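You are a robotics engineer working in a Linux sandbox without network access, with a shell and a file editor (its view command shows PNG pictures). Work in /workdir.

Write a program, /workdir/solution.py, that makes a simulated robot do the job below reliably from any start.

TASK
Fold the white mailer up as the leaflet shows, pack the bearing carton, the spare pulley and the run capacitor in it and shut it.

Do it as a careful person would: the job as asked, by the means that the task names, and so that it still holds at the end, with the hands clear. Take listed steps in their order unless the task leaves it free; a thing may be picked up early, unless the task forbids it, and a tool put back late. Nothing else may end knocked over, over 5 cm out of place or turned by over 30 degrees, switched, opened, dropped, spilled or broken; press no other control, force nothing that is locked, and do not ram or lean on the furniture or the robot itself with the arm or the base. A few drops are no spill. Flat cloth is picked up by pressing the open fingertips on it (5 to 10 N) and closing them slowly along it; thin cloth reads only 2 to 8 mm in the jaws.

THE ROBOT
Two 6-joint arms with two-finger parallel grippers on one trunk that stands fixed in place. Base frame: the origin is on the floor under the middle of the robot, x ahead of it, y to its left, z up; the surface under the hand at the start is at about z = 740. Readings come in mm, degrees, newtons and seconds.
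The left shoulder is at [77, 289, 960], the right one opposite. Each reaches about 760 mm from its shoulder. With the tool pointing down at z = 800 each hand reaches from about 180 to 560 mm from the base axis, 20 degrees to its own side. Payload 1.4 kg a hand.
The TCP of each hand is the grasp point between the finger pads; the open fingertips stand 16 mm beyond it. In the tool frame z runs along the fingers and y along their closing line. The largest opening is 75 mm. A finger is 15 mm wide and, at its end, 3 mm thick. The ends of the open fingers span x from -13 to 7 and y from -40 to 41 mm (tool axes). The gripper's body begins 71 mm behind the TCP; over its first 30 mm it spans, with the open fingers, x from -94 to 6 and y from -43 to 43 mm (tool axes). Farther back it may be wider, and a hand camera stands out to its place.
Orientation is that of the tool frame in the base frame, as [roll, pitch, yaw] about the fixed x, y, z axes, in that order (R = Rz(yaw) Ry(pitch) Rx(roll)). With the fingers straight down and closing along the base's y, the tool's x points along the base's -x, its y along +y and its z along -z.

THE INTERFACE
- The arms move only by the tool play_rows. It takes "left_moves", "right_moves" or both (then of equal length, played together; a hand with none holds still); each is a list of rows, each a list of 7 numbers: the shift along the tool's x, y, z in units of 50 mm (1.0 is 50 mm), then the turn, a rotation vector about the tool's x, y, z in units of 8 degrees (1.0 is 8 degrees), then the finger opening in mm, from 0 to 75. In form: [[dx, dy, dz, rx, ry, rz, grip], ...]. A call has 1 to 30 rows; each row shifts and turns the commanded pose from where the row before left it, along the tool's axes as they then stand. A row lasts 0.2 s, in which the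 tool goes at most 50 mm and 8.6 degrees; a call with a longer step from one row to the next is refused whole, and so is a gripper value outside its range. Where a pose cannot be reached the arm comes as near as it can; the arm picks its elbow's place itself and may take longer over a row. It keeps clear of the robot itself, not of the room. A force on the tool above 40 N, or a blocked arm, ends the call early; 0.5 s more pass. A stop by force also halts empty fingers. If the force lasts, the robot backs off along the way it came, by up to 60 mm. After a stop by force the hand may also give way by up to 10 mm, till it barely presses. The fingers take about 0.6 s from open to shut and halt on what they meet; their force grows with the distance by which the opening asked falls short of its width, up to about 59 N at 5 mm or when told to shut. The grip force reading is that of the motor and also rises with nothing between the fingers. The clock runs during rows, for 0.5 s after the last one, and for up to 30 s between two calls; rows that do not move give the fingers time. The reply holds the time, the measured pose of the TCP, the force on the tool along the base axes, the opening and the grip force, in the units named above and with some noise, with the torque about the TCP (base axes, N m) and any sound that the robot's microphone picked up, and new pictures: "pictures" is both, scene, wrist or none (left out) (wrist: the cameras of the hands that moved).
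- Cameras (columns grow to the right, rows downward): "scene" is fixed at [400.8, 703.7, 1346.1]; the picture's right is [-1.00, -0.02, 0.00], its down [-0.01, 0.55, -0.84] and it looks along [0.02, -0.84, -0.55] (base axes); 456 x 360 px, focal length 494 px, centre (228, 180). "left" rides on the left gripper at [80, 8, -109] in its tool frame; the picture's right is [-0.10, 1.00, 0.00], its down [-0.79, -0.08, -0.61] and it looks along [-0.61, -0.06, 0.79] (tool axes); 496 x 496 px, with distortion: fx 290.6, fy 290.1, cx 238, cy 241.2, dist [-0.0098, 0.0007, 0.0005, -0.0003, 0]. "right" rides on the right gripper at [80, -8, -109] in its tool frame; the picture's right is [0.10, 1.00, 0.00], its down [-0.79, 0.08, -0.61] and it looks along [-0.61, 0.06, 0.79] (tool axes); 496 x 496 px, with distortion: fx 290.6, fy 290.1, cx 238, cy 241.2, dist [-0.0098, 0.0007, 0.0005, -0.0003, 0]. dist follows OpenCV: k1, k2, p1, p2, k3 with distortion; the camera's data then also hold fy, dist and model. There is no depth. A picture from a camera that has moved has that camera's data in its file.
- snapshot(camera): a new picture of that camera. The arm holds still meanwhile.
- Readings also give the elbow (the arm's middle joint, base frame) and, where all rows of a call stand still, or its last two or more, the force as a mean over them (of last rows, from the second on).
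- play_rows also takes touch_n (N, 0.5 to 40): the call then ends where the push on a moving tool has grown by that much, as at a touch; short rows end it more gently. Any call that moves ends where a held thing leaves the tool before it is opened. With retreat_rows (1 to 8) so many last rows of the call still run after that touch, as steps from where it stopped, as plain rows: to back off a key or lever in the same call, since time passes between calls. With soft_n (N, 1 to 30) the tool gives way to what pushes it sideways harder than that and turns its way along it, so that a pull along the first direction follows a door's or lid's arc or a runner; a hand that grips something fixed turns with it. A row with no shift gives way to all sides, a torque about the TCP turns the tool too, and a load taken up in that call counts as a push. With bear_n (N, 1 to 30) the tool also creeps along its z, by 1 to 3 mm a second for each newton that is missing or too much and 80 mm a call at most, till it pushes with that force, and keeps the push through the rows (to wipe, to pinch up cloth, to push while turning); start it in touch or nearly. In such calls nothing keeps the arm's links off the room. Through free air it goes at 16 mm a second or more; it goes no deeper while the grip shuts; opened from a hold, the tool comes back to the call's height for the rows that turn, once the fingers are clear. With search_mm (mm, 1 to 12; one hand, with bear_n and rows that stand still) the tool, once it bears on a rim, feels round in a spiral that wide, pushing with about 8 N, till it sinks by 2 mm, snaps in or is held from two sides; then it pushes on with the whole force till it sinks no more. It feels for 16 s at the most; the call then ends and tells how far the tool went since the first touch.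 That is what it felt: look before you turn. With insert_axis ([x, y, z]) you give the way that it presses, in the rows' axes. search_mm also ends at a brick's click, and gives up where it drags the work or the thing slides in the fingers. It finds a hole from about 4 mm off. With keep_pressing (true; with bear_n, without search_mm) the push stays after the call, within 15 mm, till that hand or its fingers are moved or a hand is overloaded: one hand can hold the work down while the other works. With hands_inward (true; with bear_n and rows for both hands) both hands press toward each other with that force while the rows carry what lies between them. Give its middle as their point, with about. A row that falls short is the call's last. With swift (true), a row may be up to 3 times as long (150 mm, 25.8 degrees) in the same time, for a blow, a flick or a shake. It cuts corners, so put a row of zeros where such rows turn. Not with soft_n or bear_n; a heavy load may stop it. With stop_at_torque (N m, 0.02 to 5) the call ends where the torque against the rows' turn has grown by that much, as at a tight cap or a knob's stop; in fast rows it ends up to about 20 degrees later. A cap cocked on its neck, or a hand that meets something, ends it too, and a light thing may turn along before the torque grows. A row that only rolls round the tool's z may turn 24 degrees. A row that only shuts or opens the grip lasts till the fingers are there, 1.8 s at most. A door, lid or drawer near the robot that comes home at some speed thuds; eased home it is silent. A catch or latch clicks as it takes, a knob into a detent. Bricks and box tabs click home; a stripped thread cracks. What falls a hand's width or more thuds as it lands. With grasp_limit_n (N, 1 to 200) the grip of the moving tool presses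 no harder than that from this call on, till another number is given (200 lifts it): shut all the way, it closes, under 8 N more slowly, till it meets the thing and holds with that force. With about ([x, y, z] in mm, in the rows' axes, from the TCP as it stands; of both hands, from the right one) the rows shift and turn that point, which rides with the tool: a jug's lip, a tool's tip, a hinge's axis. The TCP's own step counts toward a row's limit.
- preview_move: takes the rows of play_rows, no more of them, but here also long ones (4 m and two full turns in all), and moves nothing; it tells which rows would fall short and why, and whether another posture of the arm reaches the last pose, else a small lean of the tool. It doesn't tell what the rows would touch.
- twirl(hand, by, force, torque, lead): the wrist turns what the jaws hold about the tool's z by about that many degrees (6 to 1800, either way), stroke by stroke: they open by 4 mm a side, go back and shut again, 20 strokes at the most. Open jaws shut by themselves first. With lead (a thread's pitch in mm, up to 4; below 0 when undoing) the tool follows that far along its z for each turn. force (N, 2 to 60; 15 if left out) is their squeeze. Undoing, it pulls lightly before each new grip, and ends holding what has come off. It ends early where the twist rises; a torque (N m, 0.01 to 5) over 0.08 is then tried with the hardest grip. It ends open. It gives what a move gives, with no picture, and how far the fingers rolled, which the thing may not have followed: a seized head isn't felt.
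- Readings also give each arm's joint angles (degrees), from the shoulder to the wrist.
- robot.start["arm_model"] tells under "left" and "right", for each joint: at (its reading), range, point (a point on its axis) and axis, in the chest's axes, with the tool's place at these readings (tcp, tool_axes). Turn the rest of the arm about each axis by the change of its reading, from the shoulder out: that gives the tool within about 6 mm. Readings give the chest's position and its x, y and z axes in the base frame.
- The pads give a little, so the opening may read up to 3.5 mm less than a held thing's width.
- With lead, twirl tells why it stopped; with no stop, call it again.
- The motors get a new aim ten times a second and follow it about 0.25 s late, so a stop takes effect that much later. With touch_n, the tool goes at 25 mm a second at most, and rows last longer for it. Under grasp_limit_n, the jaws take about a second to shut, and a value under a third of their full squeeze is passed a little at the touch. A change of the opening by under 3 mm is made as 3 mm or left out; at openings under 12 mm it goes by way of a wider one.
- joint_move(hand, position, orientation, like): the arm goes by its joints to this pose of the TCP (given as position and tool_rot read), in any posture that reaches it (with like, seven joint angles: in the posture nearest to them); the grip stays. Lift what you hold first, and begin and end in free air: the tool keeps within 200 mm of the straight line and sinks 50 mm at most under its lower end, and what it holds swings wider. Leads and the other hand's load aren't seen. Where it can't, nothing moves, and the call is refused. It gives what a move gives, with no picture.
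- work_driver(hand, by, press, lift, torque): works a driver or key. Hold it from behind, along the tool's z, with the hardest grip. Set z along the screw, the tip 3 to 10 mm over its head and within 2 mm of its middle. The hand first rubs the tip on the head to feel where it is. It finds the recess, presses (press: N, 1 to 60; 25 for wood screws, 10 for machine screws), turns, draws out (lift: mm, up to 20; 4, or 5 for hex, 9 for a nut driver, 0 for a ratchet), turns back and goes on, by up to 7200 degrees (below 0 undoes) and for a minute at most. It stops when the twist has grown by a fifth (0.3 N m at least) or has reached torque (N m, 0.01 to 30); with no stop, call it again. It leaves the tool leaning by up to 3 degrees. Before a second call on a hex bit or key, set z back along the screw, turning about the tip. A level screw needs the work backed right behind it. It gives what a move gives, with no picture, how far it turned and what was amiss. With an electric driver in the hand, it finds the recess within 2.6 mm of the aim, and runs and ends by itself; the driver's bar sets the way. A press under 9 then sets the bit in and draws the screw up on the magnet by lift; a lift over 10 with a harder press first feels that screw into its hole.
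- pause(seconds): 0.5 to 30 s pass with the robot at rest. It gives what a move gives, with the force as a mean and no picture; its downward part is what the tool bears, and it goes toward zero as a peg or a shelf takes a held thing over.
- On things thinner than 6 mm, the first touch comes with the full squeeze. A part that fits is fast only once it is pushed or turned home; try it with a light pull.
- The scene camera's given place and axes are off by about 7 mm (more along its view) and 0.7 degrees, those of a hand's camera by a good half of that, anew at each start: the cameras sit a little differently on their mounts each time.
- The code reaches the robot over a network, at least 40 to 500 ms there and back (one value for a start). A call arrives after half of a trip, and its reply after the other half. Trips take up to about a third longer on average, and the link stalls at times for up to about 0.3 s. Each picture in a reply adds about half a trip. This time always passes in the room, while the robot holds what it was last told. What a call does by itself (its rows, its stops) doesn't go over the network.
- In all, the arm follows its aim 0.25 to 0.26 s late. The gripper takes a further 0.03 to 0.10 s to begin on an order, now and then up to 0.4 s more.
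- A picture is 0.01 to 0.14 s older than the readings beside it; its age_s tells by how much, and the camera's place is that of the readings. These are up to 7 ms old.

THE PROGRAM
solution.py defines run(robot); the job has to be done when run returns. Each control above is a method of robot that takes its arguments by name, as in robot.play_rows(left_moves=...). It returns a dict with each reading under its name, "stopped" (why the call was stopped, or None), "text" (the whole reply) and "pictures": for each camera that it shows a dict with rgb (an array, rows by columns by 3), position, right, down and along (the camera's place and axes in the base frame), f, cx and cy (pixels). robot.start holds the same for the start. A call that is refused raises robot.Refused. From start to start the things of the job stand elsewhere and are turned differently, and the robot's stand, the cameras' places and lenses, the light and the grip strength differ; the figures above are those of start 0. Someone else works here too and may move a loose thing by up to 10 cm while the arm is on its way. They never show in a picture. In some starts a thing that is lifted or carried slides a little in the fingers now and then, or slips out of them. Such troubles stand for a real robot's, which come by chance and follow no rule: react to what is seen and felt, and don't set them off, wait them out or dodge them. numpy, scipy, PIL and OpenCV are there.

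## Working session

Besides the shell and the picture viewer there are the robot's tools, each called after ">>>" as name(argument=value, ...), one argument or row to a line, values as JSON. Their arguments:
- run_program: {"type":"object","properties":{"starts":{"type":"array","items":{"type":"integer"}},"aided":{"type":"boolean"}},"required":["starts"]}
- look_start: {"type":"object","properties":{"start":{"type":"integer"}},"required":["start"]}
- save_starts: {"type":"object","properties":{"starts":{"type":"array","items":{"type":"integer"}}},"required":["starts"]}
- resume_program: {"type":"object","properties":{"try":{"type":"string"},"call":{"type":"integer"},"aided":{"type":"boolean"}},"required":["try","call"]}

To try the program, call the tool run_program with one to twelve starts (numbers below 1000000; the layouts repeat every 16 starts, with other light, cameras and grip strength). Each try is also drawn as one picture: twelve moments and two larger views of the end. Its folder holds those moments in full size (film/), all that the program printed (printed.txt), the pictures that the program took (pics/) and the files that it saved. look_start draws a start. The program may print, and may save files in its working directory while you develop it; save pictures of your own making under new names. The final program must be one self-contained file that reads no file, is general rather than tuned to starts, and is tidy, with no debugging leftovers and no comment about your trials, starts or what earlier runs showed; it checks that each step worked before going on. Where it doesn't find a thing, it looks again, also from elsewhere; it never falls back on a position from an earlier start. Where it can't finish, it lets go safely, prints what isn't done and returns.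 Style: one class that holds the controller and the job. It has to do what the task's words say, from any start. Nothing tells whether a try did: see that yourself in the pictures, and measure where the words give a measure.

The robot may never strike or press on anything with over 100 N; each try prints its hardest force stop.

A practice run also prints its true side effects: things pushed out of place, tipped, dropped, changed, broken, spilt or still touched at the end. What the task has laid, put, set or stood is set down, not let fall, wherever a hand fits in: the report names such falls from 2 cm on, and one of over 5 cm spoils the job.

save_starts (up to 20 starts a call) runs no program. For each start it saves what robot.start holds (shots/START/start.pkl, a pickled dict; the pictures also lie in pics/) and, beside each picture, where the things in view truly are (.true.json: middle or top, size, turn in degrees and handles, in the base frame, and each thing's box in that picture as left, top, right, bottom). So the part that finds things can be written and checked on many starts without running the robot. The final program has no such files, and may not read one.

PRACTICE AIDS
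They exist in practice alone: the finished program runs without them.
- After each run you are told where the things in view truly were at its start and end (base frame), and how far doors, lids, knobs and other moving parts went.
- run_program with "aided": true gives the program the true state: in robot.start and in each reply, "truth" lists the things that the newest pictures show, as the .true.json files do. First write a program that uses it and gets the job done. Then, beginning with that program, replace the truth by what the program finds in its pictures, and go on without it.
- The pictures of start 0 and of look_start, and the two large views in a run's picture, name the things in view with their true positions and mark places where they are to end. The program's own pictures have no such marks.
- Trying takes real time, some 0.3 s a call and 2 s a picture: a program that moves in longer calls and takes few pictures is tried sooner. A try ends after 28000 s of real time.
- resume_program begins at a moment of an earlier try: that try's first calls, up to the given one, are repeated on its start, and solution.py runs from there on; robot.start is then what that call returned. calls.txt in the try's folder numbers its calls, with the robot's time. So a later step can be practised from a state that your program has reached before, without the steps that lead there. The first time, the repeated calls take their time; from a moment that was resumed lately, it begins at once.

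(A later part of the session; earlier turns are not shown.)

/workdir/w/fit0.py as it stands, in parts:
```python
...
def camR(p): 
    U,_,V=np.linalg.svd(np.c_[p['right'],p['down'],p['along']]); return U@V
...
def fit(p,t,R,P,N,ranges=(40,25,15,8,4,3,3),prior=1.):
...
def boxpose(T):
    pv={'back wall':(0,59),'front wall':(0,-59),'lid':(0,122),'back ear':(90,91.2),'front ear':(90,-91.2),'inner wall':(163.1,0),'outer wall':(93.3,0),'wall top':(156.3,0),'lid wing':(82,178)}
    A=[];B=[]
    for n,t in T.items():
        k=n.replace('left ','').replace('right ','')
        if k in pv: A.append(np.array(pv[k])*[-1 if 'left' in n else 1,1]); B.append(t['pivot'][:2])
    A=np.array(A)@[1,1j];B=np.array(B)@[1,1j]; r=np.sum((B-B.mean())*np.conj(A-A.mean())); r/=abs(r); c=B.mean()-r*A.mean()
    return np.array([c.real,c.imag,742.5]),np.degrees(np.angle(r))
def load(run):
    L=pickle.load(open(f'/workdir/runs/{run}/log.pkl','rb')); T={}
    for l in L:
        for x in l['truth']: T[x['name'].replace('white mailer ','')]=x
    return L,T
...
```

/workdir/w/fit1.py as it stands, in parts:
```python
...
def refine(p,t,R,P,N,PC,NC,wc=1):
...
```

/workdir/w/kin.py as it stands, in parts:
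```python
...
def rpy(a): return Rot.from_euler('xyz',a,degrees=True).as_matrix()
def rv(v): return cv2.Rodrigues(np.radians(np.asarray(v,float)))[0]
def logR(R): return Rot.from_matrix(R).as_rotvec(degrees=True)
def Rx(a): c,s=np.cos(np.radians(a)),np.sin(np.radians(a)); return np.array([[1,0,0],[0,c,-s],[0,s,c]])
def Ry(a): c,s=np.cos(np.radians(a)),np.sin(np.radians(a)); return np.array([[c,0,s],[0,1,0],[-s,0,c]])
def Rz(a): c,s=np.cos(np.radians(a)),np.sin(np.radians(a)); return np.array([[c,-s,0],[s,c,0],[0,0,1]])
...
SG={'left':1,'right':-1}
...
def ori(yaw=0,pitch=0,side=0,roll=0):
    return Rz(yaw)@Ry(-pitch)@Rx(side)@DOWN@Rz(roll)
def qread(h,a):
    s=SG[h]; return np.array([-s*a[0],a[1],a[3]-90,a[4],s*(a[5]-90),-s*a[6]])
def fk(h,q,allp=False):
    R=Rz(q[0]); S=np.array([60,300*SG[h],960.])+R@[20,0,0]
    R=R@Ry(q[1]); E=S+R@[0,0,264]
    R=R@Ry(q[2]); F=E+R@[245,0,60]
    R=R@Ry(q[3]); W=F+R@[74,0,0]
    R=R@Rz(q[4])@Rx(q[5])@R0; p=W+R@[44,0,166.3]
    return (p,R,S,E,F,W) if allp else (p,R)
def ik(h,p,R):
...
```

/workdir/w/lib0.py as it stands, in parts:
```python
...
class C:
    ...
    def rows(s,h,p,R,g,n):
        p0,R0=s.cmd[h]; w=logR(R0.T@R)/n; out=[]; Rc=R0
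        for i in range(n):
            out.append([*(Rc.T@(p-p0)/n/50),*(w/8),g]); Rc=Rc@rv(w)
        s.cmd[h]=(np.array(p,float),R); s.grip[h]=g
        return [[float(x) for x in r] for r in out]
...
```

View /workdir/w/v.png

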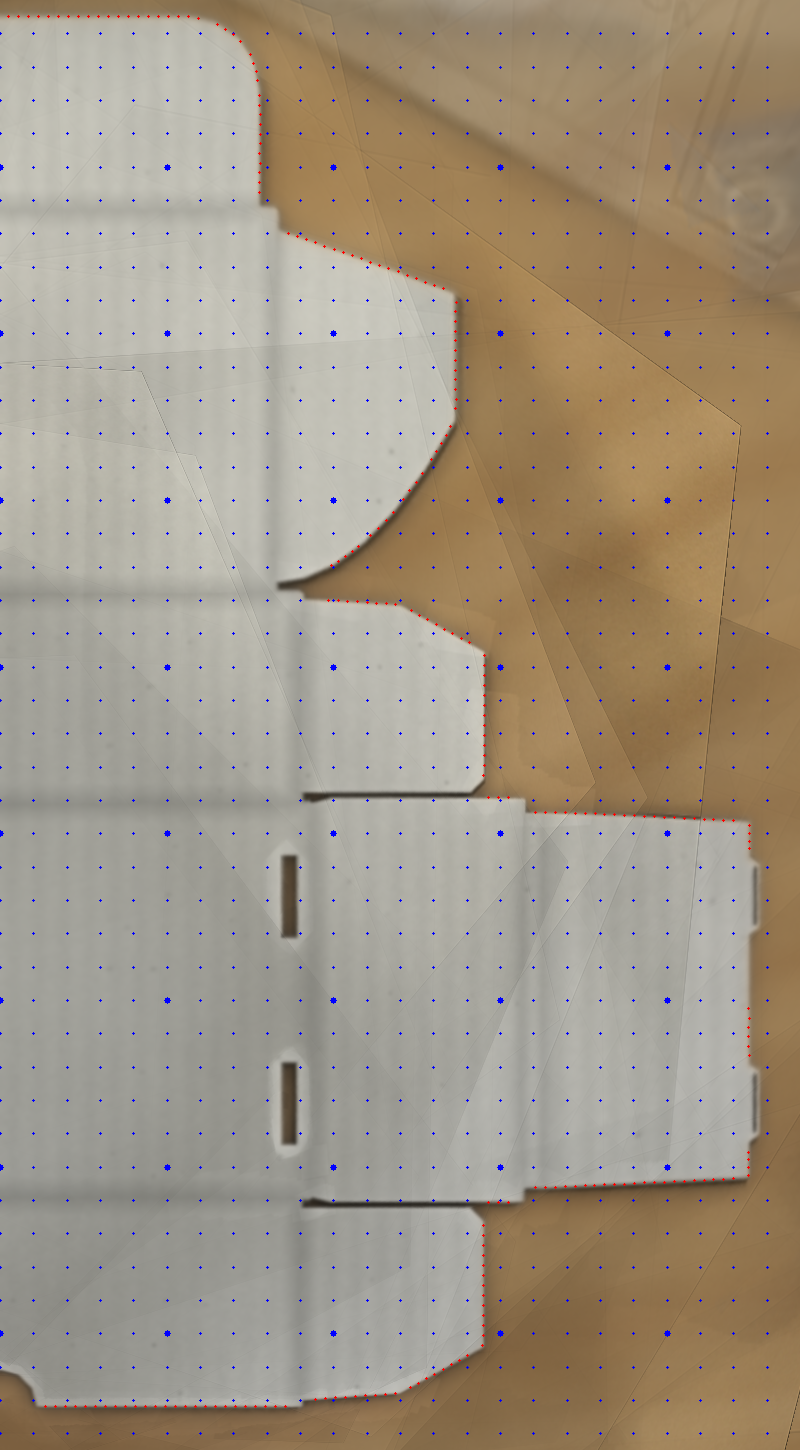

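```bash
cd /workdir; cat > w/cal0.py <<'E'
from fit1 import *
from scipy.optimize import least_squares
P,N,PC,NC=pickle.load(open('w/outline.pkl','rb')); P=P/1.003
def frames(h,q):
    R=Rz(q[0]); B=np.array([60,300*SG[h],960.]); S=B+R@[20,0,0]; ay=R[:,1]
    R=R@Ry(q[1]); E=S+R@[0,0,264]
    R=R@Ry(q[2]); F=E+R@[245,0,60]
    R=R@Ry(q[3]); W=F+R@[74,0,0]; a5=R[:,2]
    R=R@Rz(q[4])@Rx(q[5])@R0; p=W+R@[44,0,166.3]
    return p,R,np.array([B,S,E,F,W,W]),np.array([[0,0,1],ay,ay,ay,a5,R[:,2]])
def grav(h,q):
    p,R,O,A=frames(h,q); ms=[(1.47,(O[1]+O[2])/2,1),(0.98,(O[2]+O[3])/2,2),(0.47,(O[3]+O[4])/2,3),(0.4,O[4],4),(0.7,O[4]+R@[5,0,75],5)]
    return np.array([sum(m*9.81e-3*np.cross(c-O[j],[0,0,-1])@A[j] for m,c,k in ms if k>=j) for j in range(6)])
if __name__=='__main__':
  D={}
  for run in ('003_start0','003_start4'):
    L,T=load(run); c,yaw=boxpose(T); Rb=Rz(yaw); prev={}
    for l in L:
        p=l['pic']; h=l['cam']; t0=Rb.T@(p['position']-c); R0_=Rb.T@camR(p); q=qread(h,l['read'][h+'_joint angles']); dq=np.sign(q-prev.get(h,q)); prev[h]=q
        t,R,n,m=fit(p,t0,R0_,P,N)
        if n<60 or m>0.6: continue
        t,R,n,m,*_=refine(p,t,R,P,N,PC,NC)
        pt,Rt=np.array(l['read'][h+'_position']),rpy(l['read'][h+'_tool_rot'])
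        D.setdefault((run,h),[]).append(dict(q=q,t=Rb@t+c,R=Rb@R,mt=Rt.T@(p['position']-pt),mR=Rt.T@camR(p),dq=dq,g=grav(h,q),n=n))
  pickle.dump(D,open('w/cal.pkl','wb'))
E
python3 w/cal0.py; cat > w/cal1.py <<'E'
from cal0 import *
D=pickle.load(open('w/cal.pkl','rb'))
np.set_printoptions(precision=2)
for (run,h),V in D.items():
    mt=np.mean([v['mt'] for v in V],0); mR=V[0]['mR']
    print(run,h,len(V),mt)
    for name,mask in (('off',[1,0,0,0,0]),('off+comp',[1,1,0,0,0]),('+dir',[1,1,1,0,0]),('+gsign',[1,1,0,1,0]),('+base',[1,1,0,1,1])):
        def res(x,pr=True):
            out=[]
            for v in V:
                q=v['q']+x[6:12]+mask[1]*x[12:18]*v['g']+mask[2]*x[18:24]*v['dq']+mask[3]*x[24:30]*np.tanh(v['g']/0.05)
                p,R=fk(h,q); B=np.array([60,300*SG[h],920.]); Q=rv(mask[4]*x[33:36]); p=Q@(p-B)+B+mask[4]*x[30:33]; R=Q@R
                t=p+R@(mt+x[:3]); Rc=R@mR@rv(x[3:6]); lever=np.array([0,0,240.])
                out.append(np.r_[t+Rc@lever-v['t']-v['R']@lever,2*logR(v['R'].T@Rc)])
            return np.r_[np.ravel(out),x*0.15] if pr else np.array(out)
        r=least_squares(res,np.zeros(36),loss='soft_l1'); x=r.x
        print('  ',name,np.sqrt((res(x,False)**2).mean(0)),'cam',x[:6],'off',x[6:12],*[x[12+6*i:18+6*i] for i in range(4) if mask[i+1]])
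E
python3 w/cal1.py
```

```text
003_start0 right 16 [  79.94   -7.93 -108.65]
   off [3.17 2.88 3.76 0.96 0.89 0.67] cam [-2.18  2.18 -7.57 -0.27  1.14 -1.61] off [ 1.48 -3.25  6.07 -8.46 -0.6   2.43]
   off+comp [1.64 2.15 1.65 1.26 1.68 0.93] cam [-2.04  1.98 -4.13 -0.35  0.74 -1.5 ] off [ 1.67 -6.02  5.63 -7.49 -0.51  2.38] [0.   0.3  0.01 0.12 2.64 0.64]
   +dir [1.72 2.02 1.54 1.27 1.7  0.92] cam [-1.96  1.95 -4.05 -0.35  0.7  -1.5 ] off [ 1.63 -6.04  5.66 -7.44 -0.47  2.32] [-0.    0.31 -0.02  0.21  3.    0.57] [-0.02 -0.03 -0.07 -0.03  0.07  0.05]
   +gsign [1.74 1.83 1.5  1.32 1.72 0.85] cam [-2.01  1.99 -4.51 -0.39  0.72 -1.54] off [ 1.64 -2.89  3.02 -7.6  -0.5   2.38] [-0.    0.28 -0.08  0.36  0.15  0.01] [-0.   -2.89  3.02 -0.15  0.49  0.39]
   +base [0.4  0.53 0.17 0.18 0.25 0.24] cam [-1.32  0.86  1.83 -0.14  0.81 -0.97] off [ 0.02  0.03  0.54 -6.   -0.61  0.41] [-0.   -0.01 -0.07  0.82  1.3   0.  ] [ 0.    0.03  0.54 -0.16 -0.06  0.01] [-21.27   1.66   2.79   0.2   -0.67   0.03]
003_start0 left 16 [  80.2     7.36 -108.42]
   off [1.21 1.19 1.29 0.55 0.69 0.77] cam [ 1.8  -1.5  -3.43 -0.6  -0.44  0.67] off [-0.41 -0.54  1.26 -2.04 -0.3  -2.82]
   off+comp [0.9  0.79 0.8  0.7  0.64 0.44] cam [ 0.86 -1.57 -0.63 -0.41 -0.39  0.73] off [-0.4  -2.22  1.03 -2.16 -0.39 -2.84] [-0.    0.07  0.21 -0.37  1.86  3.91]
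   +dir [0.76 0.79 0.76 0.67 0.59 0.54] cam [ 0.75 -1.58 -1.06 -0.4  -0.41  0.69] off [-0.43 -2.44  1.06 -2.32 -0.33 -2.88] [ 0.    0.1   0.2  -0.05  1.84  2.25] [-0.04 -0.06  0.    0.12 -0.06 -0.11]
   +gsign [0.88 0.69 0.79 0.65 0.57 0.48] cam [ 0.74 -1.59 -1.21 -0.43 -0.35  0.72] off [-0.43 -1.02  0.91 -2.3  -0.38 -2.91] [ 0.    0.06  0.06 -0.79  1.04  0.09] [ 0.   -1.02  0.91  0.24  0.12  0.89]
   +base [0.8  0.51 0.57 0.2  0.23 0.21] cam [-0.72 -1.37 -0.6  -0.07 -0.4   0.34] off [-0.07  0.22  0.14 -2.05 -0.44 -2.45] [-0.    0.03  0.03  0.14  1.71  0.04] [-0.    0.22  0.14  0.1   0.06  0.43] [-6.45  2.09 -0.22 -0.65 -1.06 -0.07]
003_start4 right 10 [  80.21   -7.5  -109.12]
   off [1.49 1.25 0.8  0.57 0.57 0.41] cam [ 0.75  0.63 -0.61 -0.11  0.05  0.41] off [ 0.66 -0.01  0.14  0.72 -2.34  1.82]
   off+comp [1.53 1.07 0.53 0.55 0.46 0.31] cam [ 0.59  0.6   1.9  -0.03  0.02  0.43] off [ 0.59 -1.25  0.3   0.2  -2.15  1.75] [0.   0.07 0.03 0.72 1.43 0.04]
   +dir [0.84 0.62 0.28 0.5  0.33 0.23] cam [-0.26  0.66  1.2   0.07  0.14  0.44] off [ 0.37 -1.53  0.38  0.47 -1.81  1.71] [ 0.    0.11  0.01  0.34  2.2  -0.8 ] [-0.29 -0.16 -0.07 -0.07 -0.29 -0.04]
   +gsign [1.51 1.02 0.55 0.61 0.45 0.31] cam [0.6  0.59 1.92 0.01 0.02 0.44] off [ 0.58 -0.64  0.17  0.08 -2.09  1.74] [0.   0.07 0.03 0.73 2.41 0.03] [-0.   -0.64  0.17  0.08 -0.15  0.01]
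   +base [1.45 1.   0.47 0.53 0.35 0.31] cam [0.1  0.79 1.06 0.1  0.02 0.34] off [ 0.47 -1.32  0.25  0.06 -2.26  2.05] [-0.    0.08 -0.    0.95  1.86  0.02] [ 0.   -1.32  0.25  0.06 -0.14 -0.12] [ 2.85 -1.94 -0.29 -0.81  0.81  0.47]
003_start4 left 16 [  80.51    7.37 -108.61]
   off [1.67 2.02 1.59 0.83 0.67 0.41] cam [ 1.19  0.53 -2.9  -0.12  0.28 -0.57] off [ 1.28  1.21 -1.25  2.14 -0.29  0.38]
   off+comp [0.83 1.75 1.44 0.76 0.66 0.32] cam [ 1.24  0.52 -1.98 -0.39  0.35 -0.57] off [ 1.21  1.6  -3.2   2.51 -0.15  0.31] [ 0.   -0.03  0.36  0.81 -1.09  1.87]
   +dir [0.85 1.59 1.2  0.73 0.66 0.33] cam [ 1.66  0.53 -1.62 -0.44  0.34 -0.56] off [ 1.2   1.42 -3.42  2.66 -0.15  0.29] [ 0.    0.    0.37  0.72 -0.72  1.16] [-0.07 -0.13 -0.06 -0.15 -0.03 -0.05]
   +gsign [0.83 1.75 1.44 0.76 0.64 0.3 ] cam [ 1.31  0.52 -1.95 -0.42  0.35 -0.55] off [ 1.22  0.83 -1.62  2.55 -0.16  0.32] [ 0.   -0.03  0.36  0.9  -0.6   0.03] [ 0.    0.83 -1.62 -0.03 -0.08  0.54]
   +base [0.22 0.53 0.33 0.13 0.18 0.16] cam [ 1.45  0.37 -2.77 -0.19  0.55 -0.87] off [ 0.05  0.85 -0.08  1.8  -1.08 -0.39] [-0.    0.01  0.01  0.79  2.1   0.  ] [ 0.    0.85 -0.08  0.   -0.03  0.17] [ 8.74  2.93 -0.47  0.02 -1.72  0.05]
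```

```bash
cd /workdir; cat > w/cal2.py <<'E'
from cal0 import *
D=pickle.load(open('w/cal.pkl','rb'))
for (run,h),V in list(D.items())[:1]+list(D.items())[3:]:
    print(run,h)
    for v in V:
        p,R=fk(h,v['q']); Rt=v['R']@v['mR'].T; pt=v['t']-Rt@v['mt']
        print(v['q'].round().astype(int),p.round().astype(int),'dp',pt-p,'dR',logR(Rt@R.T),'dq',ik(h,pt,Rt)[0]-v['q'])
E
python3 w/cal2.py
```

```text
003_start0 right
[ 45  28  19  42 -36  47] [ 346 -117  829] dp [-4.2 17.   2. ] dR [ 3.2 -4.4  0.9] dq [ 2.9 -2.4  3.1 -4.7 -1.   2.3]
[ 41  26   7  66  -2 -37] [ 310 -129  883] dp [-7.5 16.8 -3.5] dR [ 3.3 -4.7  1.1] dq [ 3.3 -3.9  5.1 -6.8 -0.5  2.3]
[ 36  29   9  62 -18  80] [ 333 -118  849] dp [ 0.  13.6 -1.1] dR [ 2.7 -5.2  1.1] dq [ 2.3 -3.4  4.6 -6.6 -0.8  1.3]
[ 14 -14  46  41  18  90] [ 289 -147  928] dp [-0.6  4.1  7.7] dR [ 0.2 -6.2  0.5] dq [ 1.9 -5.4  3.3 -4.2 -1.8  0.9]
[   6   17   11   68   11 -106] [ 388 -277  906] dp [-3.9  2.6  2.2] dR [ 0.2 -5.6  0.8] dq [ 0.7 -6.   7.  -6.6 -0.4 -0.1]
[10 12 46  7 29 97] [ 378 -124  866] dp [-3.   1.2 11.2] dR [-0.4 -6.2 -0.2] dq [ 1.  -4.8  4.7 -6.1 -1.9  0.4]
[ 7 41  2 56 35 61] [ 409 -131  853] dp [-2.6  3.7 -2.1] dR [-0.5 -6.5  0.7] dq [ 1.  -4.7  6.9 -8.9 -1.2  0.5]
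[21  6 41 22 -6 87] [ 375 -151  860] dp [ 0.3  7.1 12.8] dR [ 0.9 -5.7  0.5] dq [ 1.9 -4.4  3.7 -4.8 -1.7  0.8]
[ 37  22   3  74  -3 -57] [ 330 -154  925] dp [-7.6 14.5 -2.7] dR [ 2.9 -4.9  0.7] dq [ 3.1 -4.4  5.6 -6.7 -0.5  2.5]
[ 18  22  25  43  25 -62] [ 347 -170  828] dp [-4.2  9.2  2.9] dR [ 1.1 -5.6  0.9] dq [ 2.2 -5.2  6.3 -7.4 -0.9  1.4]
[ 38  37  -1  76 -10  -7] [ 303 -151  874] dp [ -6.4  14.8 -10.9] dR [ 3.6 -5.1  0.7] dq [ 2.7 -3.8  5.9 -7.9  0.2  2.1]
[ 22  44 -12  75  13 -70] [ 388 -172  837] dp [-4.2 10.5 -4.1] dR [ 1.7 -5.7  1.2] dq [ 2.  -5.6  8.8 -9.3 -0.4  0.9]
[ 52 -13  50  42 -23 -73] [ 275 -196  906] dp [-12.6  13.7   3.3] dR [ 3.7 -3.7  0.6] dq [ 5.7 -3.2  2.3 -2.  -1.8  5.4]
[12  0 49 24 18 -9] [ 297 -202  841] dp [-0.7  8.2  6.1] dR [ 0.6 -6.2  0.6] dq [ 2.5 -5.7  4.8 -5.6 -1.4  1.6]
[ 4 29  8 66 23 91] [ 385 -174  888] dp [-1.   0.8 -3.3] dR [-0.5 -6.4  1.1] dq [ 0.6 -4.6  6.3 -8.  -1.1 -0.4]
[ 44  26  25  41 -30  -1] [ 323 -159  829] dp [-7.  14.4 -2.1] dR [ 3.5 -4.3  0.8] dq [ 3.  -2.8  4.  -5.4 -0.7  2.6]
003_start4 left
[-28  20  22  43   0 -80] [347  99 848] dp [-1.   5.4  2.4] dR [0.7 1.7 1.3] dq [ 0.8  0.4 -1.2  2.7 -0.1 -0.5]
[-20  42  -5  64 -32  69] [389 129 828] dp [5.  6.3 2.2] dR [0.7 2.2 1.5] dq [ 1.2  2.2 -3.9  3.8 -0.1 -0.3]
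[  3   6  40  42 -32  57] [306 255 851] dp [1.8 4.6 3.4] dR [-1.   2.5  1.4] dq [ 1.6  2.1 -2.8  3.4 -0.9  0.3]
[-43  18  31  30  16  29] [335 137 834] dp [1.9 9.7 1.1] dR [0.9 1.8 1.5] dq [ 1.8  0.6 -1.3  2.6 -0.6  0.2]
[-51  36  -6  77  10 -19] [263  72 884] dp [4.1 7.4 3.7] dR [1.5 0.4 1.8] dq [ 1.3  0.6 -1.1  2.1  0.4 -0.7]
[-48  23  12  60   7  39] [301 107 880] dp [3.4 7.8 2.4] dR [1.3 1.1 1.9] dq [ 1.5  1.  -1.6  2.4  0.1 -0.4]
[-28  14  35  31 -11  -7] [301 134 831] dp [-0.1  8.3  2.5] dR [0.7 2.1 1.5] dq [ 1.6  0.5 -1.3  2.9 -0.3  0.1]
[-27  28  15  46 -23  52] [348 114 830] dp [3.5 8.8 2. ] dR [1.  2.2 1.5] dq [ 1.6  1.6 -2.7  3.6 -0.1  0.1]
[-39  45 -16  81  -4 -91] [314  25 859] dp [3.9 6.4 2.5] dR [1.8 0.9 1.8] dq [ 0.9  1.  -1.9  2.7  0.5 -1.1]
[ -20   49   -8   76  -27 -102] [360  72 834] dp [6.1 4.  5.1] dR [1.4 1.6 1.6] dq [ 0.8  1.1 -3.   3.3  0.3 -1.3]
[ -34   28   11   59  -17 -108] [305  31 867] dp [3.  6.3 1.6] dR [1.6 1.7 1.8] dq [ 1.   0.8 -1.6  2.8  0.3 -0.9]
[-67  21  28  30  22  31] [265  31 838] dp [ 5.3 13.1 -2.8] dR [2.1 1.2 1.4] dq [ 1.9  0.5 -0.1  1.8 -0.3  0.5]
[-40   6  26  54   1  27] [278 145 900] dp [1.9 8.5 2.6] dR [1.1 1.6 1.6] dq [ 1.8  0.9 -1.4  2.5 -0.2  0.2]
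[-21  10  42  18 -16  -5] [320 146 829] dp [-1.1  7.4  1.1] dR [0.2 2.3 1.3] dq [ 1.6  0.6 -1.3  3.  -0.6  0.1]
[-36  32  -4  72  -3  52] [348 125 891] dp [3.6 7.9 2.8] dR [1.1 1.5 2.1] dq [ 1.5  1.5 -2.5  2.8 -0.  -0.6]
[-50   4  34  34  10  15] [286  95 883] dp [ 2.1 11.2 -1.1] dR [1.4 1.8 1.3] dq [ 2.   0.6 -0.7  2.2 -0.6  0.5]
```

```bash
cd /workdir
cat > w/vis.py <<'E'
from scipy.ndimage import map_coordinates
from scipy.optimize import least_squares
TABLE=740.; CARD=3.
OUTLINE=[[(11,-121.6),(89,-121.6)],[(92,-119.6),(119.5,-117.7),(144.5,-104.3),(144.5,-66)],[(146,-60.4),(156,-60.4)],[(158,-56.4),(223.9,-53.2),(223.9,-43)],[(223.9,-19),(223.9,19)],[(223.9,43),(223.9,53.2),(158,56.4)],[(156,60.4),(146,60.4)],[(144.5,66),(144.5,104.6),(119.8,118.2),(96,120)],[(96,128.2),(106.5,135),(117.5,146),(126.2,157.7),(136.1,173.5),(136.1,211.8),(84,230.3)],[(77.6,239),(77.6,273),(74.8,283.5),(67,291.3),(56.5,294.2),(0,294.2)]]
CREASES=[[(0,-59),(85,-59)],[(0,59),(85,59)],[(0,121.9),(78,121.9)],[(0,237),(75,237)],[(90,-115),(90,-66)],[(90,66),(90,115)],[(82,130),(82,228)]]
def along(lines,step):
    P=[];N=[]
    for line in lines:
        for a,b in zip(np.array(line,float),np.array(line[1:],float)):
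            l=np.linalg.norm(b-a); d=(b-a)/l
            for t in np.linspace(2.5,l-2.5,max(1,int(l/step))):
                for s in (1,-1): P.append([s*(a+d*t)[0],(a+d*t)[1],0]); N.append([s*d[1],-d[0],0])
    return np.array(P),np.array(N)
EP,EN=along(OUTLINE,4); CP,CN=along(CREASES,5)
def camR(p):
    U,_,V=np.linalg.svd(np.c_[p['right'],p['down'],p['along']]); return U@V
def project(p,t,R,P):
    d=(P-t)@R; z=np.maximum(d[...,2],1); x=d[...,0]/z; y=d[...,1]/z
    if 'dist' in p:
        k=p['dist']; r2=np.minimum(x*x+y*y,4); s=1+k[0]*r2+k[1]*r2*r2
        x,y=x*s+2*k[2]*x*y+k[3]*(r2+2*x*x), y*s+k[2]*(r2+2*y*y)+2*k[3]*x*y
    return np.stack([p['f']*x+p['cx'],p.get('fy',p['f'])*y+p['cy']],-1)
def fit_blank(p,t,R,ranges=(45,30,18,10,5,3,3),sd=(10,4)):
    """camera pose (t,R) in the frame of the flat blank's top face"""
    im=cv2.GaussianBlur(p['rgb'].astype('f4'),(0,0),0.7); t0,Ra=t,R; pw=1/np.repeat(sd,3)**2.
    for rg in ranges:
        P,N=(np.r_[EP,CP],np.r_[EN,CN]) if rg<=5 else (EP,EN)
        uv=project(p,t,R,P); tn=project(p,t,R,P+np.cross([0,0,1],N))-uv; tn/=np.linalg.norm(tn,axis=1)[:,None]+1e-9
        n=np.c_[tn[:,1],-tn[:,0]]; n*=np.sign(np.sum(n*(project(p,t,R,P+N)-uv),1))[:,None]
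        s=np.arange(-rg-4,rg+4.01,0.5); Q=uv[:,None,None]+n[:,None,None]*s[None,:,None,None]+tn[:,None,None]*np.array([-1.5,0,1.5])[:,None]
        r,b=[map_coordinates(im[...,c],[Q[...,1],Q[...,0]],order=1,cval=np.nan).mean(-1) for c in (0,2)]
        gr=b[:,7:-9]-b[:,9:-7]; bi=b[:,2:-14]; bo=b[:,16:]; ro=r[:,16:]; ri=r[:,2:-14]
        ok=(ro/(bo+1)>1.3*ri/(bi+1))&(bi>1.3*bo)&(ro>0.45*ri)&(gr>6); k=len(EP)
        gr[k:]=(b[k:,:-16]+b[k:,16:])/2-(b[k:,8:-8]+b[k:,6:-10]+b[k:,10:-6])/3
        ok[k:]=((b[k:].min(1)>0.75*b[k:].max(1))&(b[k:].min(1)>75))[:,None]&(gr[k:]>3)
        gr=np.nan_to_num(gr); sc=gr*ok; k=np.clip(sc.argmax(1),1,sc.shape[1]-2); i=np.arange(len(P))
        a_,b_,c_=[gr[i,k+j] for j in(-1,0,1)]
        e=s[8:-8][k]+0.5*np.clip((a_-c_)/(2*(a_-2*b_+c_)-1e-6),-1,1); good=sc.max(1)>0
        if good.sum()<15: return None
        tgt=(uv+n*e[:,None])[good]; P=P[good]; n=n[good]
        for it in range(4):
            res=lambda x:np.sum((project(p,t+x[:3],rv(x[3:])@R,P)-tgt)*n,1)
            r0=res(np.zeros(6)); J=np.array([(res(d*1e-3)-r0)/1e-3 for d in np.eye(6)]).T
            w=1/(1+(r0/max(0.5,rg/6))**2); H=J.T@(J*w[:,None]); x0=np.r_[t-t0,logR(R@Ra.T)]; lam=pw*rg**2/3
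            x=-np.linalg.solve(H+np.diag(lam),J.T@(w*r0)+lam*x0); t=t+x[:3]; R=rv(x[3:])@R
    return dict(t=t,R=R,H=H,n=int((abs(r0)<0.8).sum()),m=float(np.median(abs(r0))))
MASSES=((1.47,1),(0.98,2),(0.47,3),(0.4,4),(0.7,5))
def wrist_torque(h,q):
    p,R,S,E,F,W=fk(h,q,True); ay=Rz(q[0])[:,1]; a5=np.cross((W-F)/74,ay); c=W+R@[5,0,75]
    m=lambda r,a:9.81e-3*np.cross(r,[0,0,-1])@a
    return np.array([0,0,0,0.7*m(c-F,ay)+0.6*m(W-F,ay),0.7*m(c-W,a5),0])
# x: mount shift(3) mount turn(3) joint offsets(6) base shift(3) base tilt(2) sag(2)
CAL_MEAN=np.r_[np.zeros(17),0.8,1.7]; CAL_SD=np.r_[2,2,2.5,.5,.5,.5,1.5,1.,1.,4,2,2,15,15,10,.7,.7,.3,.4]
def true_pose(h,q,x):
    p,R=fk(h,q+x[6:12]+np.r_[0,0,0,x[17:19],0]*wrist_torque(h,q)); B=np.array([60,300*SG[h],920.]); Q=rv([x[15],x[16],0])
    return Q@(p-B)+B+x[12:15],Q@R
def read_q(h,p,R,x):
    B=np.array([60,300*SG[h],920.]); Q=rv([x[15],x[16],0]); q=ik(h,Q.T@(p-B-x[12:15])+B,Q.T@R)[0]-x[6:12]
    return q-np.r_[0,0,0,x[17:19],0]*wrist_torque(h,q)
def cam_pose(h,q,x,mount):
    p,R=true_pose(h,q,x); return p+R@(mount[0]+x[:3]),R@mount[1]@rv(x[3:6])
def solve_cal(views,mounts,X,box):
    """views: (hand,q,fit). returns X, box"""
    W=[]
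    for h,q,f in views:
        Cv=np.linalg.inv(f['H']/1.0+1e-6*np.eye(6))+np.diag([.5,.5,.5,.1,.1,.1])**2; W.append(np.linalg.cholesky(np.linalg.inv(Cv)).T)
    def res(z):
        out=[(z[:19]-CAL_MEAN)/CAL_SD,(z[19:38]-CAL_MEAN)/CAL_SD]; Rb=Rz(z[40]); c=np.r_[z[38:40],TABLE+CARD]
        for (h,q,f),w in zip(views,W):
            t,R=cam_pose(h,q,z[:19] if h=='left' else z[19:38],mounts[h])
            out.append(w@np.r_[Rb.T@(t-c)-f['t'],logR(Rb.T@R@f['R'].T)])
        return np.concatenate(out)
    r=least_squares(res,np.r_[X['left'],X['right'],box],loss='soft_l1',f_scale=2,x_scale=np.r_[CAL_SD,CAL_SD,5,5,1],max_nfev=15); z=r.x
    return {'left':z[:19],'right':z[19:38]},z[38:],np.linalg.norm(r.fun[38:].reshape(-1,6),axis=1)
E
cat > w/ctl.py <<'E'
HANDS=('left','right')
class C:
    def __init__(s,robot):
        s.r=robot; s.last=robot.start; s.n=0; s.log=[]; s.verbose=True; s.out=open('out.txt','w',buffering=1)
        s.X={h:CAL_MEAN.copy() for h in HANDS}; s.cq={h:s.q(h) for h in HANDS}; s.grip={h:75. for h in HANDS}; s.mount={}; s.box=None; s.views=[]
        for h in HANDS:
            p=robot.start.get('pictures',{}).get(h)
            if p is not None: pt,Rt=s.meas(h); s.mount[h]=(Rt.T@(p['position']-pt),Rt.T@camR(p))
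        s.cmd={h:s.meas(h) for h in HANDS}
    def say(s,*a): print(*a,file=s.out)
    def meas(s,h): return np.array(s.last[h+'_position'],float),rpy(s.last[h+'_tool_rot'])
    def q(s,h): return ik(h,*s.meas(h))[0]
    def pose(s,h): return true_pose(h,s.q(h),s.X[h])
    def aim(s,h): return true_pose(h,ik(h,*s.cmd[h])[0],s.X[h])
    def B(s,P): return Rz(s.box[2])@np.asarray(P,float)+[s.box[0],s.box[1],TABLE]
    def iB(s,P): return Rz(-s.box[2])@(P-[s.box[0],s.box[1],TABLE])
    def tip(s,h,off=(0,0,16)): p,R=s.pose(h); return s.iB(p+R@off)
    def keep(s):
        pickle.dump({k:getattr(s,k) for k in ('X','cmd','grip','mount','box','n','views')},open(f'st{s.n}.pkl','wb'))
    def load(s,f): s.__dict__.update(pickle.load(open(f,'rb')))
    def play(s,opt={},**paths):
        n=max(len(v) for v in paths.values()); rows={}
        for h,path in paths.items():
            path=list(path)+[path[-1]]*(n-len(path)); out=[]; p0,R0=s.cmd[h]
            for p,R,g in path:
                p,R=fk(h,read_q(h,p,R,s.X[h]))
                if ik(h,p,R)[1]<0: s.say('UNREACHABLE',h,p,ik(h,p,R))
                out.append([float(x) for x in (*(R0.T@(p-p0)/50),*(logR(R0.T@R)/8),g)]); p0,R0=p,R
            rows[h+'_moves']=out; s.cmd[h]=(p0,R0); s.grip[h]=g
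        for i in range(0,n,30):
            s.last=s.r.play_rows(**{k:v[i:i+30] for k,v in rows.items()},**opt); s.n+=1
            extra=[l for l in s.last['text'].split('\n') if not l.startswith(('left_','right_','time','chest','left joints','right joints','stops so far'))]
            if extra: s.say('TXT',extra)
            if s.last['stopped'] or 'out of reach' in s.last['text']:
                for h in paths: s.cmd[h]=s.meas(h)
                break
        if s.verbose:
          for h in paths:
            p,R=s.pose(h); s.say(s.n,h[0],'tip',s.tip(h),'err',Rz(-s.box[2])@(p-s.aim(h)[0]),'F',Rz(-s.box[2])@np.array(s.last[h+'_ft_force']),'g',s.last[h+'_finger_gap'])
        s.keep()
        return s.last
    def line(s,h,p,R=None,g=None,step=30,astep=7,frm=None):
        p0,R0=frm[:2] if frm else s.aim(h); p=np.array(p,float); R=R0 if R is None else R; g=(frm[2] if frm else s.grip[h]) if g is None else g
        w=logR(R0.T@R); n=int(max(1,np.ceil(np.linalg.norm(p-p0)/step),np.ceil(np.linalg.norm(w)/astep)))
        return [(p0+(p-p0)*t,R0@rv(w*t),g) for t in np.arange(1,n+1)/n]
    def jline(s,h,p,R,g=None):
        q0=ik(h,*s.cmd[h])[0]; q1=read_q(h,np.array(p,float),R,s.X[h]); g=s.grip[h] if g is None else g
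        for n in range(1,200):
            P=[fk(h,q0+(q1-q0)*t) for t in np.arange(n+1)/n]
            if all(np.linalg.norm(a[0]-b[0])<40 and np.linalg.norm(logR(a[1].T@b[1]))<8 for a,b in zip(P,P[1:])): break
        return [(*true_pose(h,q0+(q1-q0)*t,s.X[h]),g) for t in np.arange(1,n+1)/n]
    def go(s,h,p,R=None,g=None,step=30,hold=0,**opt):
        P=s.line(h,p,R,g,step); return s.play(opt,**{h:P+P[-1:]*hold})
    def jgo(s,h,p,R,g=None,**opt): return s.play(opt,**{h:s.jline(h,p,R,g)})
    def snap(s,cam,name=None):
        r=s.r.snapshot(camera=cam); s.n+=1; s.keep()
        s.log.append(dict(cam=cam,pic=r['pictures'][cam],read={k:v for k,v in s.last.items() if k not in('pictures','truth')},truth=r.get('truth'),name=name,n=s.n))
        if r.get('truth') and s.verbose: s.angles(r['truth'])
        return r['pictures'][cam]
    def angles(s,t):
        T=things(t); s.say('   #',s.n,T.get('white mailer',{}).get('centre'),T.get('white mailer',{}).get('yaw'),T.get('white mailer',{}).get('tilt'),' '.join(''.join(w[0] for w in n.split())+f"={x['now']:.0f}" for n,x in sorted(T.items()) if 'now' in x and abs(x['now'])>0.6))
    def save(s): pickle.dump(s.log,open('log.pkl','wb'))
    def margin(s,h,p,R):
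        q=read_q(h,p,R,s.X[h]); return ik(h,*fk(h,q))[1] if ik(h,p,R)[1]>-10 else -10
    def view(s,h,pic):
        Rb=Rz(s.box[2]); t,R=cam_pose(h,s.q(h),s.X[h],s.mount[h])
        f=fit_blank(pic,s.iB(t)-[0,0,CARD],Rb.T@R)
        if f: s.say('view',h,f['n'],round(f['m'],2))
        if f and f['n']>70 and f['m']<0.5:
            s.views.append((h,s.q(h),f)); s.X,s.box,r=solve_cal(s.views,s.mount,s.X,s.box); return r
    def calibrate(s):
        v=s.verbose; s.verbose=False
        park={'left':([280,380,950],ori(0)),'right':([280,-400,950],ori(0))}
        for h in HANDS: s.view(h,s.r.start['pictures'][h])
        s.play(**{h:s.jline(h,*park[h]) for h in HANDS})
        for h in ('right','left'):
            ctr=s.B([0,30,0]); az=np.degrees(np.arctan2(ctr[1]-300*SG[h],ctr[0]-60))
            for roll,pitch,side in ((-90,0,0),(-60,-10,25),(-40,15,-25),(0,-20,0),(0,15,0),(45,-10,-25),(60,15,20),(90,0,0)):
                best=None
                for dp in (0,10,20,30):
                  for dist in (270,240,300):
                    for sh in (0,-40,40,-80):
                        R=ori(az,pitch+dp,side,roll); cam=ctr+Rz(az)@[sh,0,0]-R@np.array([-0.42,0,0.9])*dist; p=cam-R@[80,0,-109]
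                        if best is None and s.margin(h,p,R)>6 and p[2]>820 and cam[0]>215 and p[0]>200: best=(p,R)
                if best: s.jgo(h,*best); r=s.view(h,s.snap(h))
            s.jgo(h,*park[h])
        s.say('cal',s.X,s.box,solve_cal(s.views,s.mount,s.X,s.box)[2]); s.keep(); s.verbose=v; s.say('n',s.n)
def things(t):
    if isinstance(t,dict): t=t.get('things',t)
    return {x['name'].replace('white mailer ',''):x for x in t}
E
cat > w/mk.sh <<'E'
cd /workdir; cat w/kin.py w/vis.py w/ctl.py "$@" > solution.py
E
cat > w/e3.py <<'E'
def run(robot):
    c=C(robot)
    m=things(robot.start['truth'])['white mailer']; c.box=np.array([*m['centre'][:2],m['yaw']])
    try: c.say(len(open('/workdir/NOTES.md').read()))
    except Exception as e: c.say('noread',e)
    c.calibrate(); c.save()
E
sh w/mk.sh w/e3.py
```

```text
(no output)
```

>>> run_program(
  starts=[0],
  aided=true,
)

```text
start 0: the program ran to its end; ended at 56 s after 35 calls; force stops 0; side effects: none; picture: runs/004_start0/film.png
truly, at the start (base frame, mm): white mailer middle [374.0, -138.0, 741.0], turned -129.0 degrees; bearing carton middle [509.0, 118.0, 749.0], turned 107.0 degrees; white mailer inside top [377.0, -140.0, 743.0], turned -129.0 degrees; spare pulley middle [564.0, -58.0, 749.0], turned -30.0 degrees; run capacitor middle [620.0, 89.0, 750.0], turned -49.0 degrees; white mailer right outer wall middle [296.0, -235.0, 741.0], turned to -0.0 degrees (shut 90.0, open 0.0); white mailer back wall middle [445.0, -195.0, 741.0], turned to -0.0 degrees (shut 90.0, open 0.0); white mailer left front ear middle [378.0, 9.0, 741.0], turned to -0.0 degrees (shut 90.0, open 0.0); white mailer right back ear middle [371.0, -284.0, 741.0], turned to 0.0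 degrees (shut 90.0, open 0.0); white mailer right wall top middle [274.0, -262.0, 741.0], turned to 0.0 degrees (shut 90.0, open 0.0); white mailer front wall middle [304.0, -81.0, 741.0], turned to 0.0 degrees (shut 90.0, open 0.0); white mailer right front ear middle [232.0, -172.0, 741.0], turned to -0.0 degrees (shut 90.0, open 0.0); white mailer right inner wall middle [252.0, -289.0, 741.0], turned to 0.0 degrees (shut 90.0, open 0.0); white mailer left outer wall middle [453.0, -40.0, 741.0], turned to -0.0 degrees (shut 90.0, open 0.0); white mailer lid middle [514.0, -250.0, 741.0], turned to -0.0 degrees (shut 90.0, open 0.0); white mailer right lid wing middle [448.0, -333.0, 741.0], turned to 0.0 degrees (shut 90.0, open 0.0)
truly, at the end (base frame, mm): white mailer middle [374.0, -138.0, 741.0], turned -129.0 degrees; bearing carton middle [509.0, 118.0, 749.0], turned 107.0 degrees; white mailer inside top [377.0, -140.0, 743.0], turned -129.0 degrees; spare pulley middle [564.0, -58.0, 749.0], turned -30.0 degrees; run capacitor middle [620.0, 89.0, 750.0], turned -49.0 degrees; white mailer right inner wall middle [252.0, -289.0, 741.0], turned to 0.0 degrees (shut 90.0, open 0.0); white mailer right wall top middle [274.0, -262.0, 741.0], turned to 0.0 degrees (shut 90.0, open 0.0); white mailer right back ear middle [371.0, -284.0, 741.0], turned to 0.0 degrees (shut 90.0, open 0.0); white mailer right outer wall middle [296.0, -235.0, 741.0], turned to -0.0 degrees (shut 90.0, open 0.0); white mailer right lid wing middle [448.0, -333.0, 741.0], turned to 0.0 degrees (shut 90.0, open 0.0); white mailer right front ear middle [232.0, -172.0, 741.0], turned to -0.0 degrees (shut 90.0, open 0.0); leaflet middle [582.0, -463.0, 883.0], turned -134.0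 degrees; white mailer back wall middle [445.0, -195.0, 741.0], turned to -0.0 degrees (shut 90.0, open 0.0); white mailer lid middle [514.0, -250.0, 741.0], turned to -0.0 degrees (shut 90.0, open 0.0); white mailer front wall middle [304.0, -81.0, 741.0], turned to 0.0 degrees (shut 90.0, open 0.0); white mailer tuck flap middle [580.0, -304.0, 741.0], turned to -0.0 degrees (shut 90.0, open 0.0)
truly, parts that move: white mailer right outer wall turns from 90 (shut) to 0 (open) degrees: -0 at the start, -0 to -0 on the way, -0 at the end; white mailer back wall turns from 90 (shut) to 0 (open) degrees: -0 at the start, -0 to -0 on the way, -0 at the end; white mailer left front ear turns from 90 (shut) to 0 (open) degrees: -0 at the start, -0 to -0 on the way, -0 at the end; white mailer right back ear turns from 90 (shut) to 0 (open) degrees: 0 at the start, 0 to 0 on the way, 0 at the end; white mailer right wall top turns from 90 (shut) to 0 (open) degrees: 0 at the start, 0 to 0 on the way, 0 at the end; white mailer front wall turns from 90 (shut) to 0 (open) degrees: 0 at the start, 0 to 0 on the way, 0 at the end; white mailer right front ear turns from 90 (shut) to 0 (open) degrees: -0 at the start, -0 to -0 on the way, -0 at the end; white mailer right inner wall turns from 90 (shut) to 0 (open) degrees: 0 at the start, 0 to 0 on the way, 0 at the end
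```

```bash
cd /workdir; cat runs/004_start0/out.txt | tr '\n' ';'
```

```text
849;view left 271 0.09;view right 397 0.11;view right 282 0.24;view right 254 0.14;view right 321 0.22;view right 176 0.15;view right 306 0.17;view right 323 0.14;view right 262 0.18;view right 298 0.17;view left 229 0.16;view left 291 0.19;view left 379 0.19;view left 362 0.16;view left 317 0.17;view left 298 0.17;view left 328 0.18;view left 263 0.19;cal {'left': array([-1.3, -1.8, -0.6, -0.1, -0.3, -0.1,  0.3,  0.4, -0.1, -1.9, -0.2, -1.9,  4.4,  0.1, -0.3, -0.3, -0.5,  0.9,  1.4]), 'right': array([-0.7,  2.8,  2.3, -0.2,  0.3, -0.2,  0.2,  0.2,  0.8, -5.7, -0.7, -0.5, -4.4, -0.1,  3. ,  0.5, -1. ,  0.9,  1.6])} [ 389.6 -138.6 -128.7] [1.6 1.1 2.2 2.1 1.3 2.3 2.5 1.7 1.6 1.6 1.8 1.7 1.8 1.8 2.3 1.1 1.3 2.5];n 35;
```

```bash
cd /workdir; cat >> w/ctl.py <<'E'
def bori(c,az,pitch=0,side=0,roll=0): return ori(c.box[2]+az,pitch,side,roll)
def tipto(c,h,P,R=None,g=None,off=(0,0,16),j=False,**k):
    R=c.aim(h)[1] if R is None else R
    return (c.jgo if j else c.go)(h,c.B(P)-R@off,R,g,**k)
def tippath(c,h,pts,off=(0,0,16),step=10,**opt):
    P=[]; f=(*c.aim(h),c.grip[h])
    for x in pts:
        R=x[1] if len(x)>1 and x[1] is not None else f[1]
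        P+=c.line(h,c.B(x[0])-R@off,R,x[2] if len(x)>2 else None,step=step,frm=f); f=P[-1]
    return c.play(opt,**{h:P})
E
cat > w/e4.py <<'E'
def run(robot):
    c=C(robot); c.load('/workdir/runs/004_start0/st35.pkl')
    R=bori(c,170,0,0,0)
    tipto(c,'right',[40,25,80],R,0,j=True)
    tipto(c,'right',[40,25,10])
    for z in (6,3,0,-3,-6,-9): tipto(c,'right',[40,25,z])
    R=bori(c,90,15,0,90); off=(-3,0,16)
    tipto(c,'left',[-40,-132,60],R,0,j=True,off=off)
    for z in (10,4,1,-2): tipto(c,'left',[-40,-132,z],off=off)
    c.snap('left'); c.snap('right')
    for y in (-126,-120,-114): tipto(c,'left',[-40,y,-2],off=off)
    c.snap('left')
    for y,z in ((-113,4),(-112,10),(-107,20),(-95,30),(-80,35),(-65,38),(-50,38)):
        tipto(c,'left',[-40,y,z],off=off,step=5); c.snap('left')
    tipto(c,'left',[-40,-125,50],off=off,step=10); c.snap('left'); c.snap('scene')
    robot.pause(seconds=10); c.n+=1; c.snap('scene')
    c.save()
E
sh w/mk.sh w/e4.py
cat > w/show.py <<'E'
import sys,pickle,glob,numpy as np,cv2
from PIL import Image
run=sorted(glob.glob('/workdir/runs/*'))[-1] if sys.argv[1]=='-' else glob.glob(f'/workdir/runs/{sys.argv[1]}*')[0]
L=pickle.load(open(run+'/log.pkl','rb')); sel=[int(a) for a in sys.argv[2:]]
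ims=[]
for l in L:
    if sel and l['n'] not in sel: continue
    im=l['pic']['rgb']; im=im[::-1,::-1] if l['cam']!='scene' else im
    im=cv2.resize(np.ascontiguousarray(im[100:] if l['cam']!='scene' else im),(496,396)); cv2.putText(im,f"{l['n']}{l['cam'][0]}",(5,20),0,0.7,(255,255,0),2); ims.append(im)
k=min(len(ims),3 if len(ims)!=4 else 2)
while len(ims)%k: ims.append(ims[0]*0)
Image.fromarray(np.vstack([np.hstack(ims[i:i+k]) for i in range(0,len(ims),k)])).save('/workdir/w/v.png')
E
cat > w/o.sh <<'E'
cat $(ls -d /workdir/runs/* | tail -1)/out.txt | sed 's/  */ /g; s/\[ /[/g' | cut -c1-${1:-220}
E
```

```text
(no output)
```

>>> resume_program(
  try="004_start0",
  call=35,
  aided=true,
)

```text
start 0: the program ran to its end; ended at 96 s after 38 calls; force stops 0; side effects: sk box is still touched; picture: runs/005_start0/film.png
truly, at the start (base frame, mm): white mailer middle [374.0, -138.0, 741.0], turned -129.0 degrees; bearing carton middle [509.0, 118.0, 749.0], turned 107.0 degrees; white mailer inside top [377.0, -140.0, 743.0], turned -129.0 degrees; spare pulley middle [564.0, -58.0, 749.0], turned -30.0 degrees; run capacitor middle [620.0, 89.0, 750.0], turned -49.0 degrees; white mailer right outer wall middle [296.0, -235.0, 741.0], turned to -0.0 degrees (shut 90.0, open 0.0); white mailer back wall middle [445.0, -195.0, 741.0], turned to -0.0 degrees (shut 90.0, open 0.0); white mailer left front ear middle [378.0, 9.0, 741.0], turned to -0.0 degrees (shut 90.0, open 0.0); white mailer right back ear middle [371.0, -284.0, 741.0], turned to 0.0 degrees (shut 90.0, open 0.0); white mailer right wall top middle [274.0, -262.0, 741.0], turned to 0.0 degrees (shut 90.0, open 0.0); white mailer front wall middle [304.0, -81.0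, 741.0], turned to 0.0 degrees (shut 90.0, open 0.0); white mailer right front ear middle [232.0, -172.0, 741.0], turned to -0.0 degrees (shut 90.0, open 0.0); white mailer right inner wall middle [252.0, -289.0, 741.0], turned to 0.0 degrees (shut 90.0, open 0.0); white mailer left outer wall middle [453.0, -40.0, 741.0], turned to -0.0 degrees (shut 90.0, open 0.0); white mailer lid middle [514.0, -250.0, 741.0], turned to -0.0 degrees (shut 90.0, open 0.0); white mailer right lid wing middle [448.0, -333.0, 741.0], turned to 0.0 degrees (shut 90.0, open 0.0)
truly, at the end (base frame, mm): white mailer middle [375.0, -138.0, 741.0], turned -129.0 degrees; bearing carton middle [509.0, 118.0, 749.0], turned 107.0 degrees; white mailer inside top [378.0, -140.0, 743.0], turned -129.0 degrees; spare pulley middle [564.0, -58.0, 749.0], turned -30.0 degrees; run capacitor middle [620.0, 89.0, 750.0], turned -49.0 degrees; white mailer back wall middle [445.0, -195.0, 741.0], turned to 0.0 degrees (shut 90.0, open 0.0); white mailer front wall middle [305.0, -81.0, 742.0], turned to 0.0 degrees (shut 90.0, open 0.0); white mailer right outer wall middle [296.0, -235.0, 742.0], turned to 0.0 degrees (shut 90.0, open 0.0); white mailer right back ear middle [371.0, -284.0, 742.0], turned to 0.0 degrees (shut 90.0, open 0.0); white mailer left front ear middle [379.0, 9.0, 742.0], turned to 0.0 degrees (shut 90.0, open 0.0); white mailer right wall top middle [274.0, -262.0, 742.0], turned to -0.0 degrees (shut 90.0, open 0.0); white mailer right front ear middle [232.0, -172.0, 742.0], turned to 0.0 degrees (shut 90.0, open 0.0); white mailer right inner wall middle [252.0, -289.0, 742.0], turned to -0.0 degrees (shut 90.0, open 0.0); white mailer lid middle [514.0, -251.0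, 742.0], turned to -0.0 degrees (shut 90.0, open 0.0); white mailer left outer wall middle [454.0, -41.0, 741.0], turned to 0.0 degrees (shut 90.0, open 0.0); white mailer left back ear middle [517.0, -104.0, 742.0], turned to 0.0 degrees (shut 90.0, open 0.0)
truly, parts that move: white mailer right outer wall turns from 90 (shut) to 0 (open) degrees: -0 at the start, -0 to -0 on the way, 0 at the end; white mailer back wall turns from 90 (shut) to 0 (open) degrees: -0 at the start, -0 to -0 on the way, 0 at the end; white mailer left front ear turns from 90 (shut) to 0 (open) degrees: -0 at the start, -0 to -0 on the way, 0 at the end; white mailer right back ear turns from 90 (shut) to 0 (open) degrees: 0 at the start, 0 to 0 on the way, 0 at the end; white mailer right wall top turns from 90 (shut) to 0 (open) degrees: 0 at the start, 0 to 0 on the way, -0 at the end; white mailer front wall turns from 90 (shut) to 0 (open) degrees: 0 at the start, 0 to 0 on the way, 0 at the end; white mailer right front ear turns from 90 (shut) to 0 (open) degrees: -0 at the start, -0 to -0 on the way, 0 at the end; white mailer right inner wall turns from 90 (shut) to 0 (open) degrees: 0 at the start, 0 to 0 on the way, -0 at the end
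```

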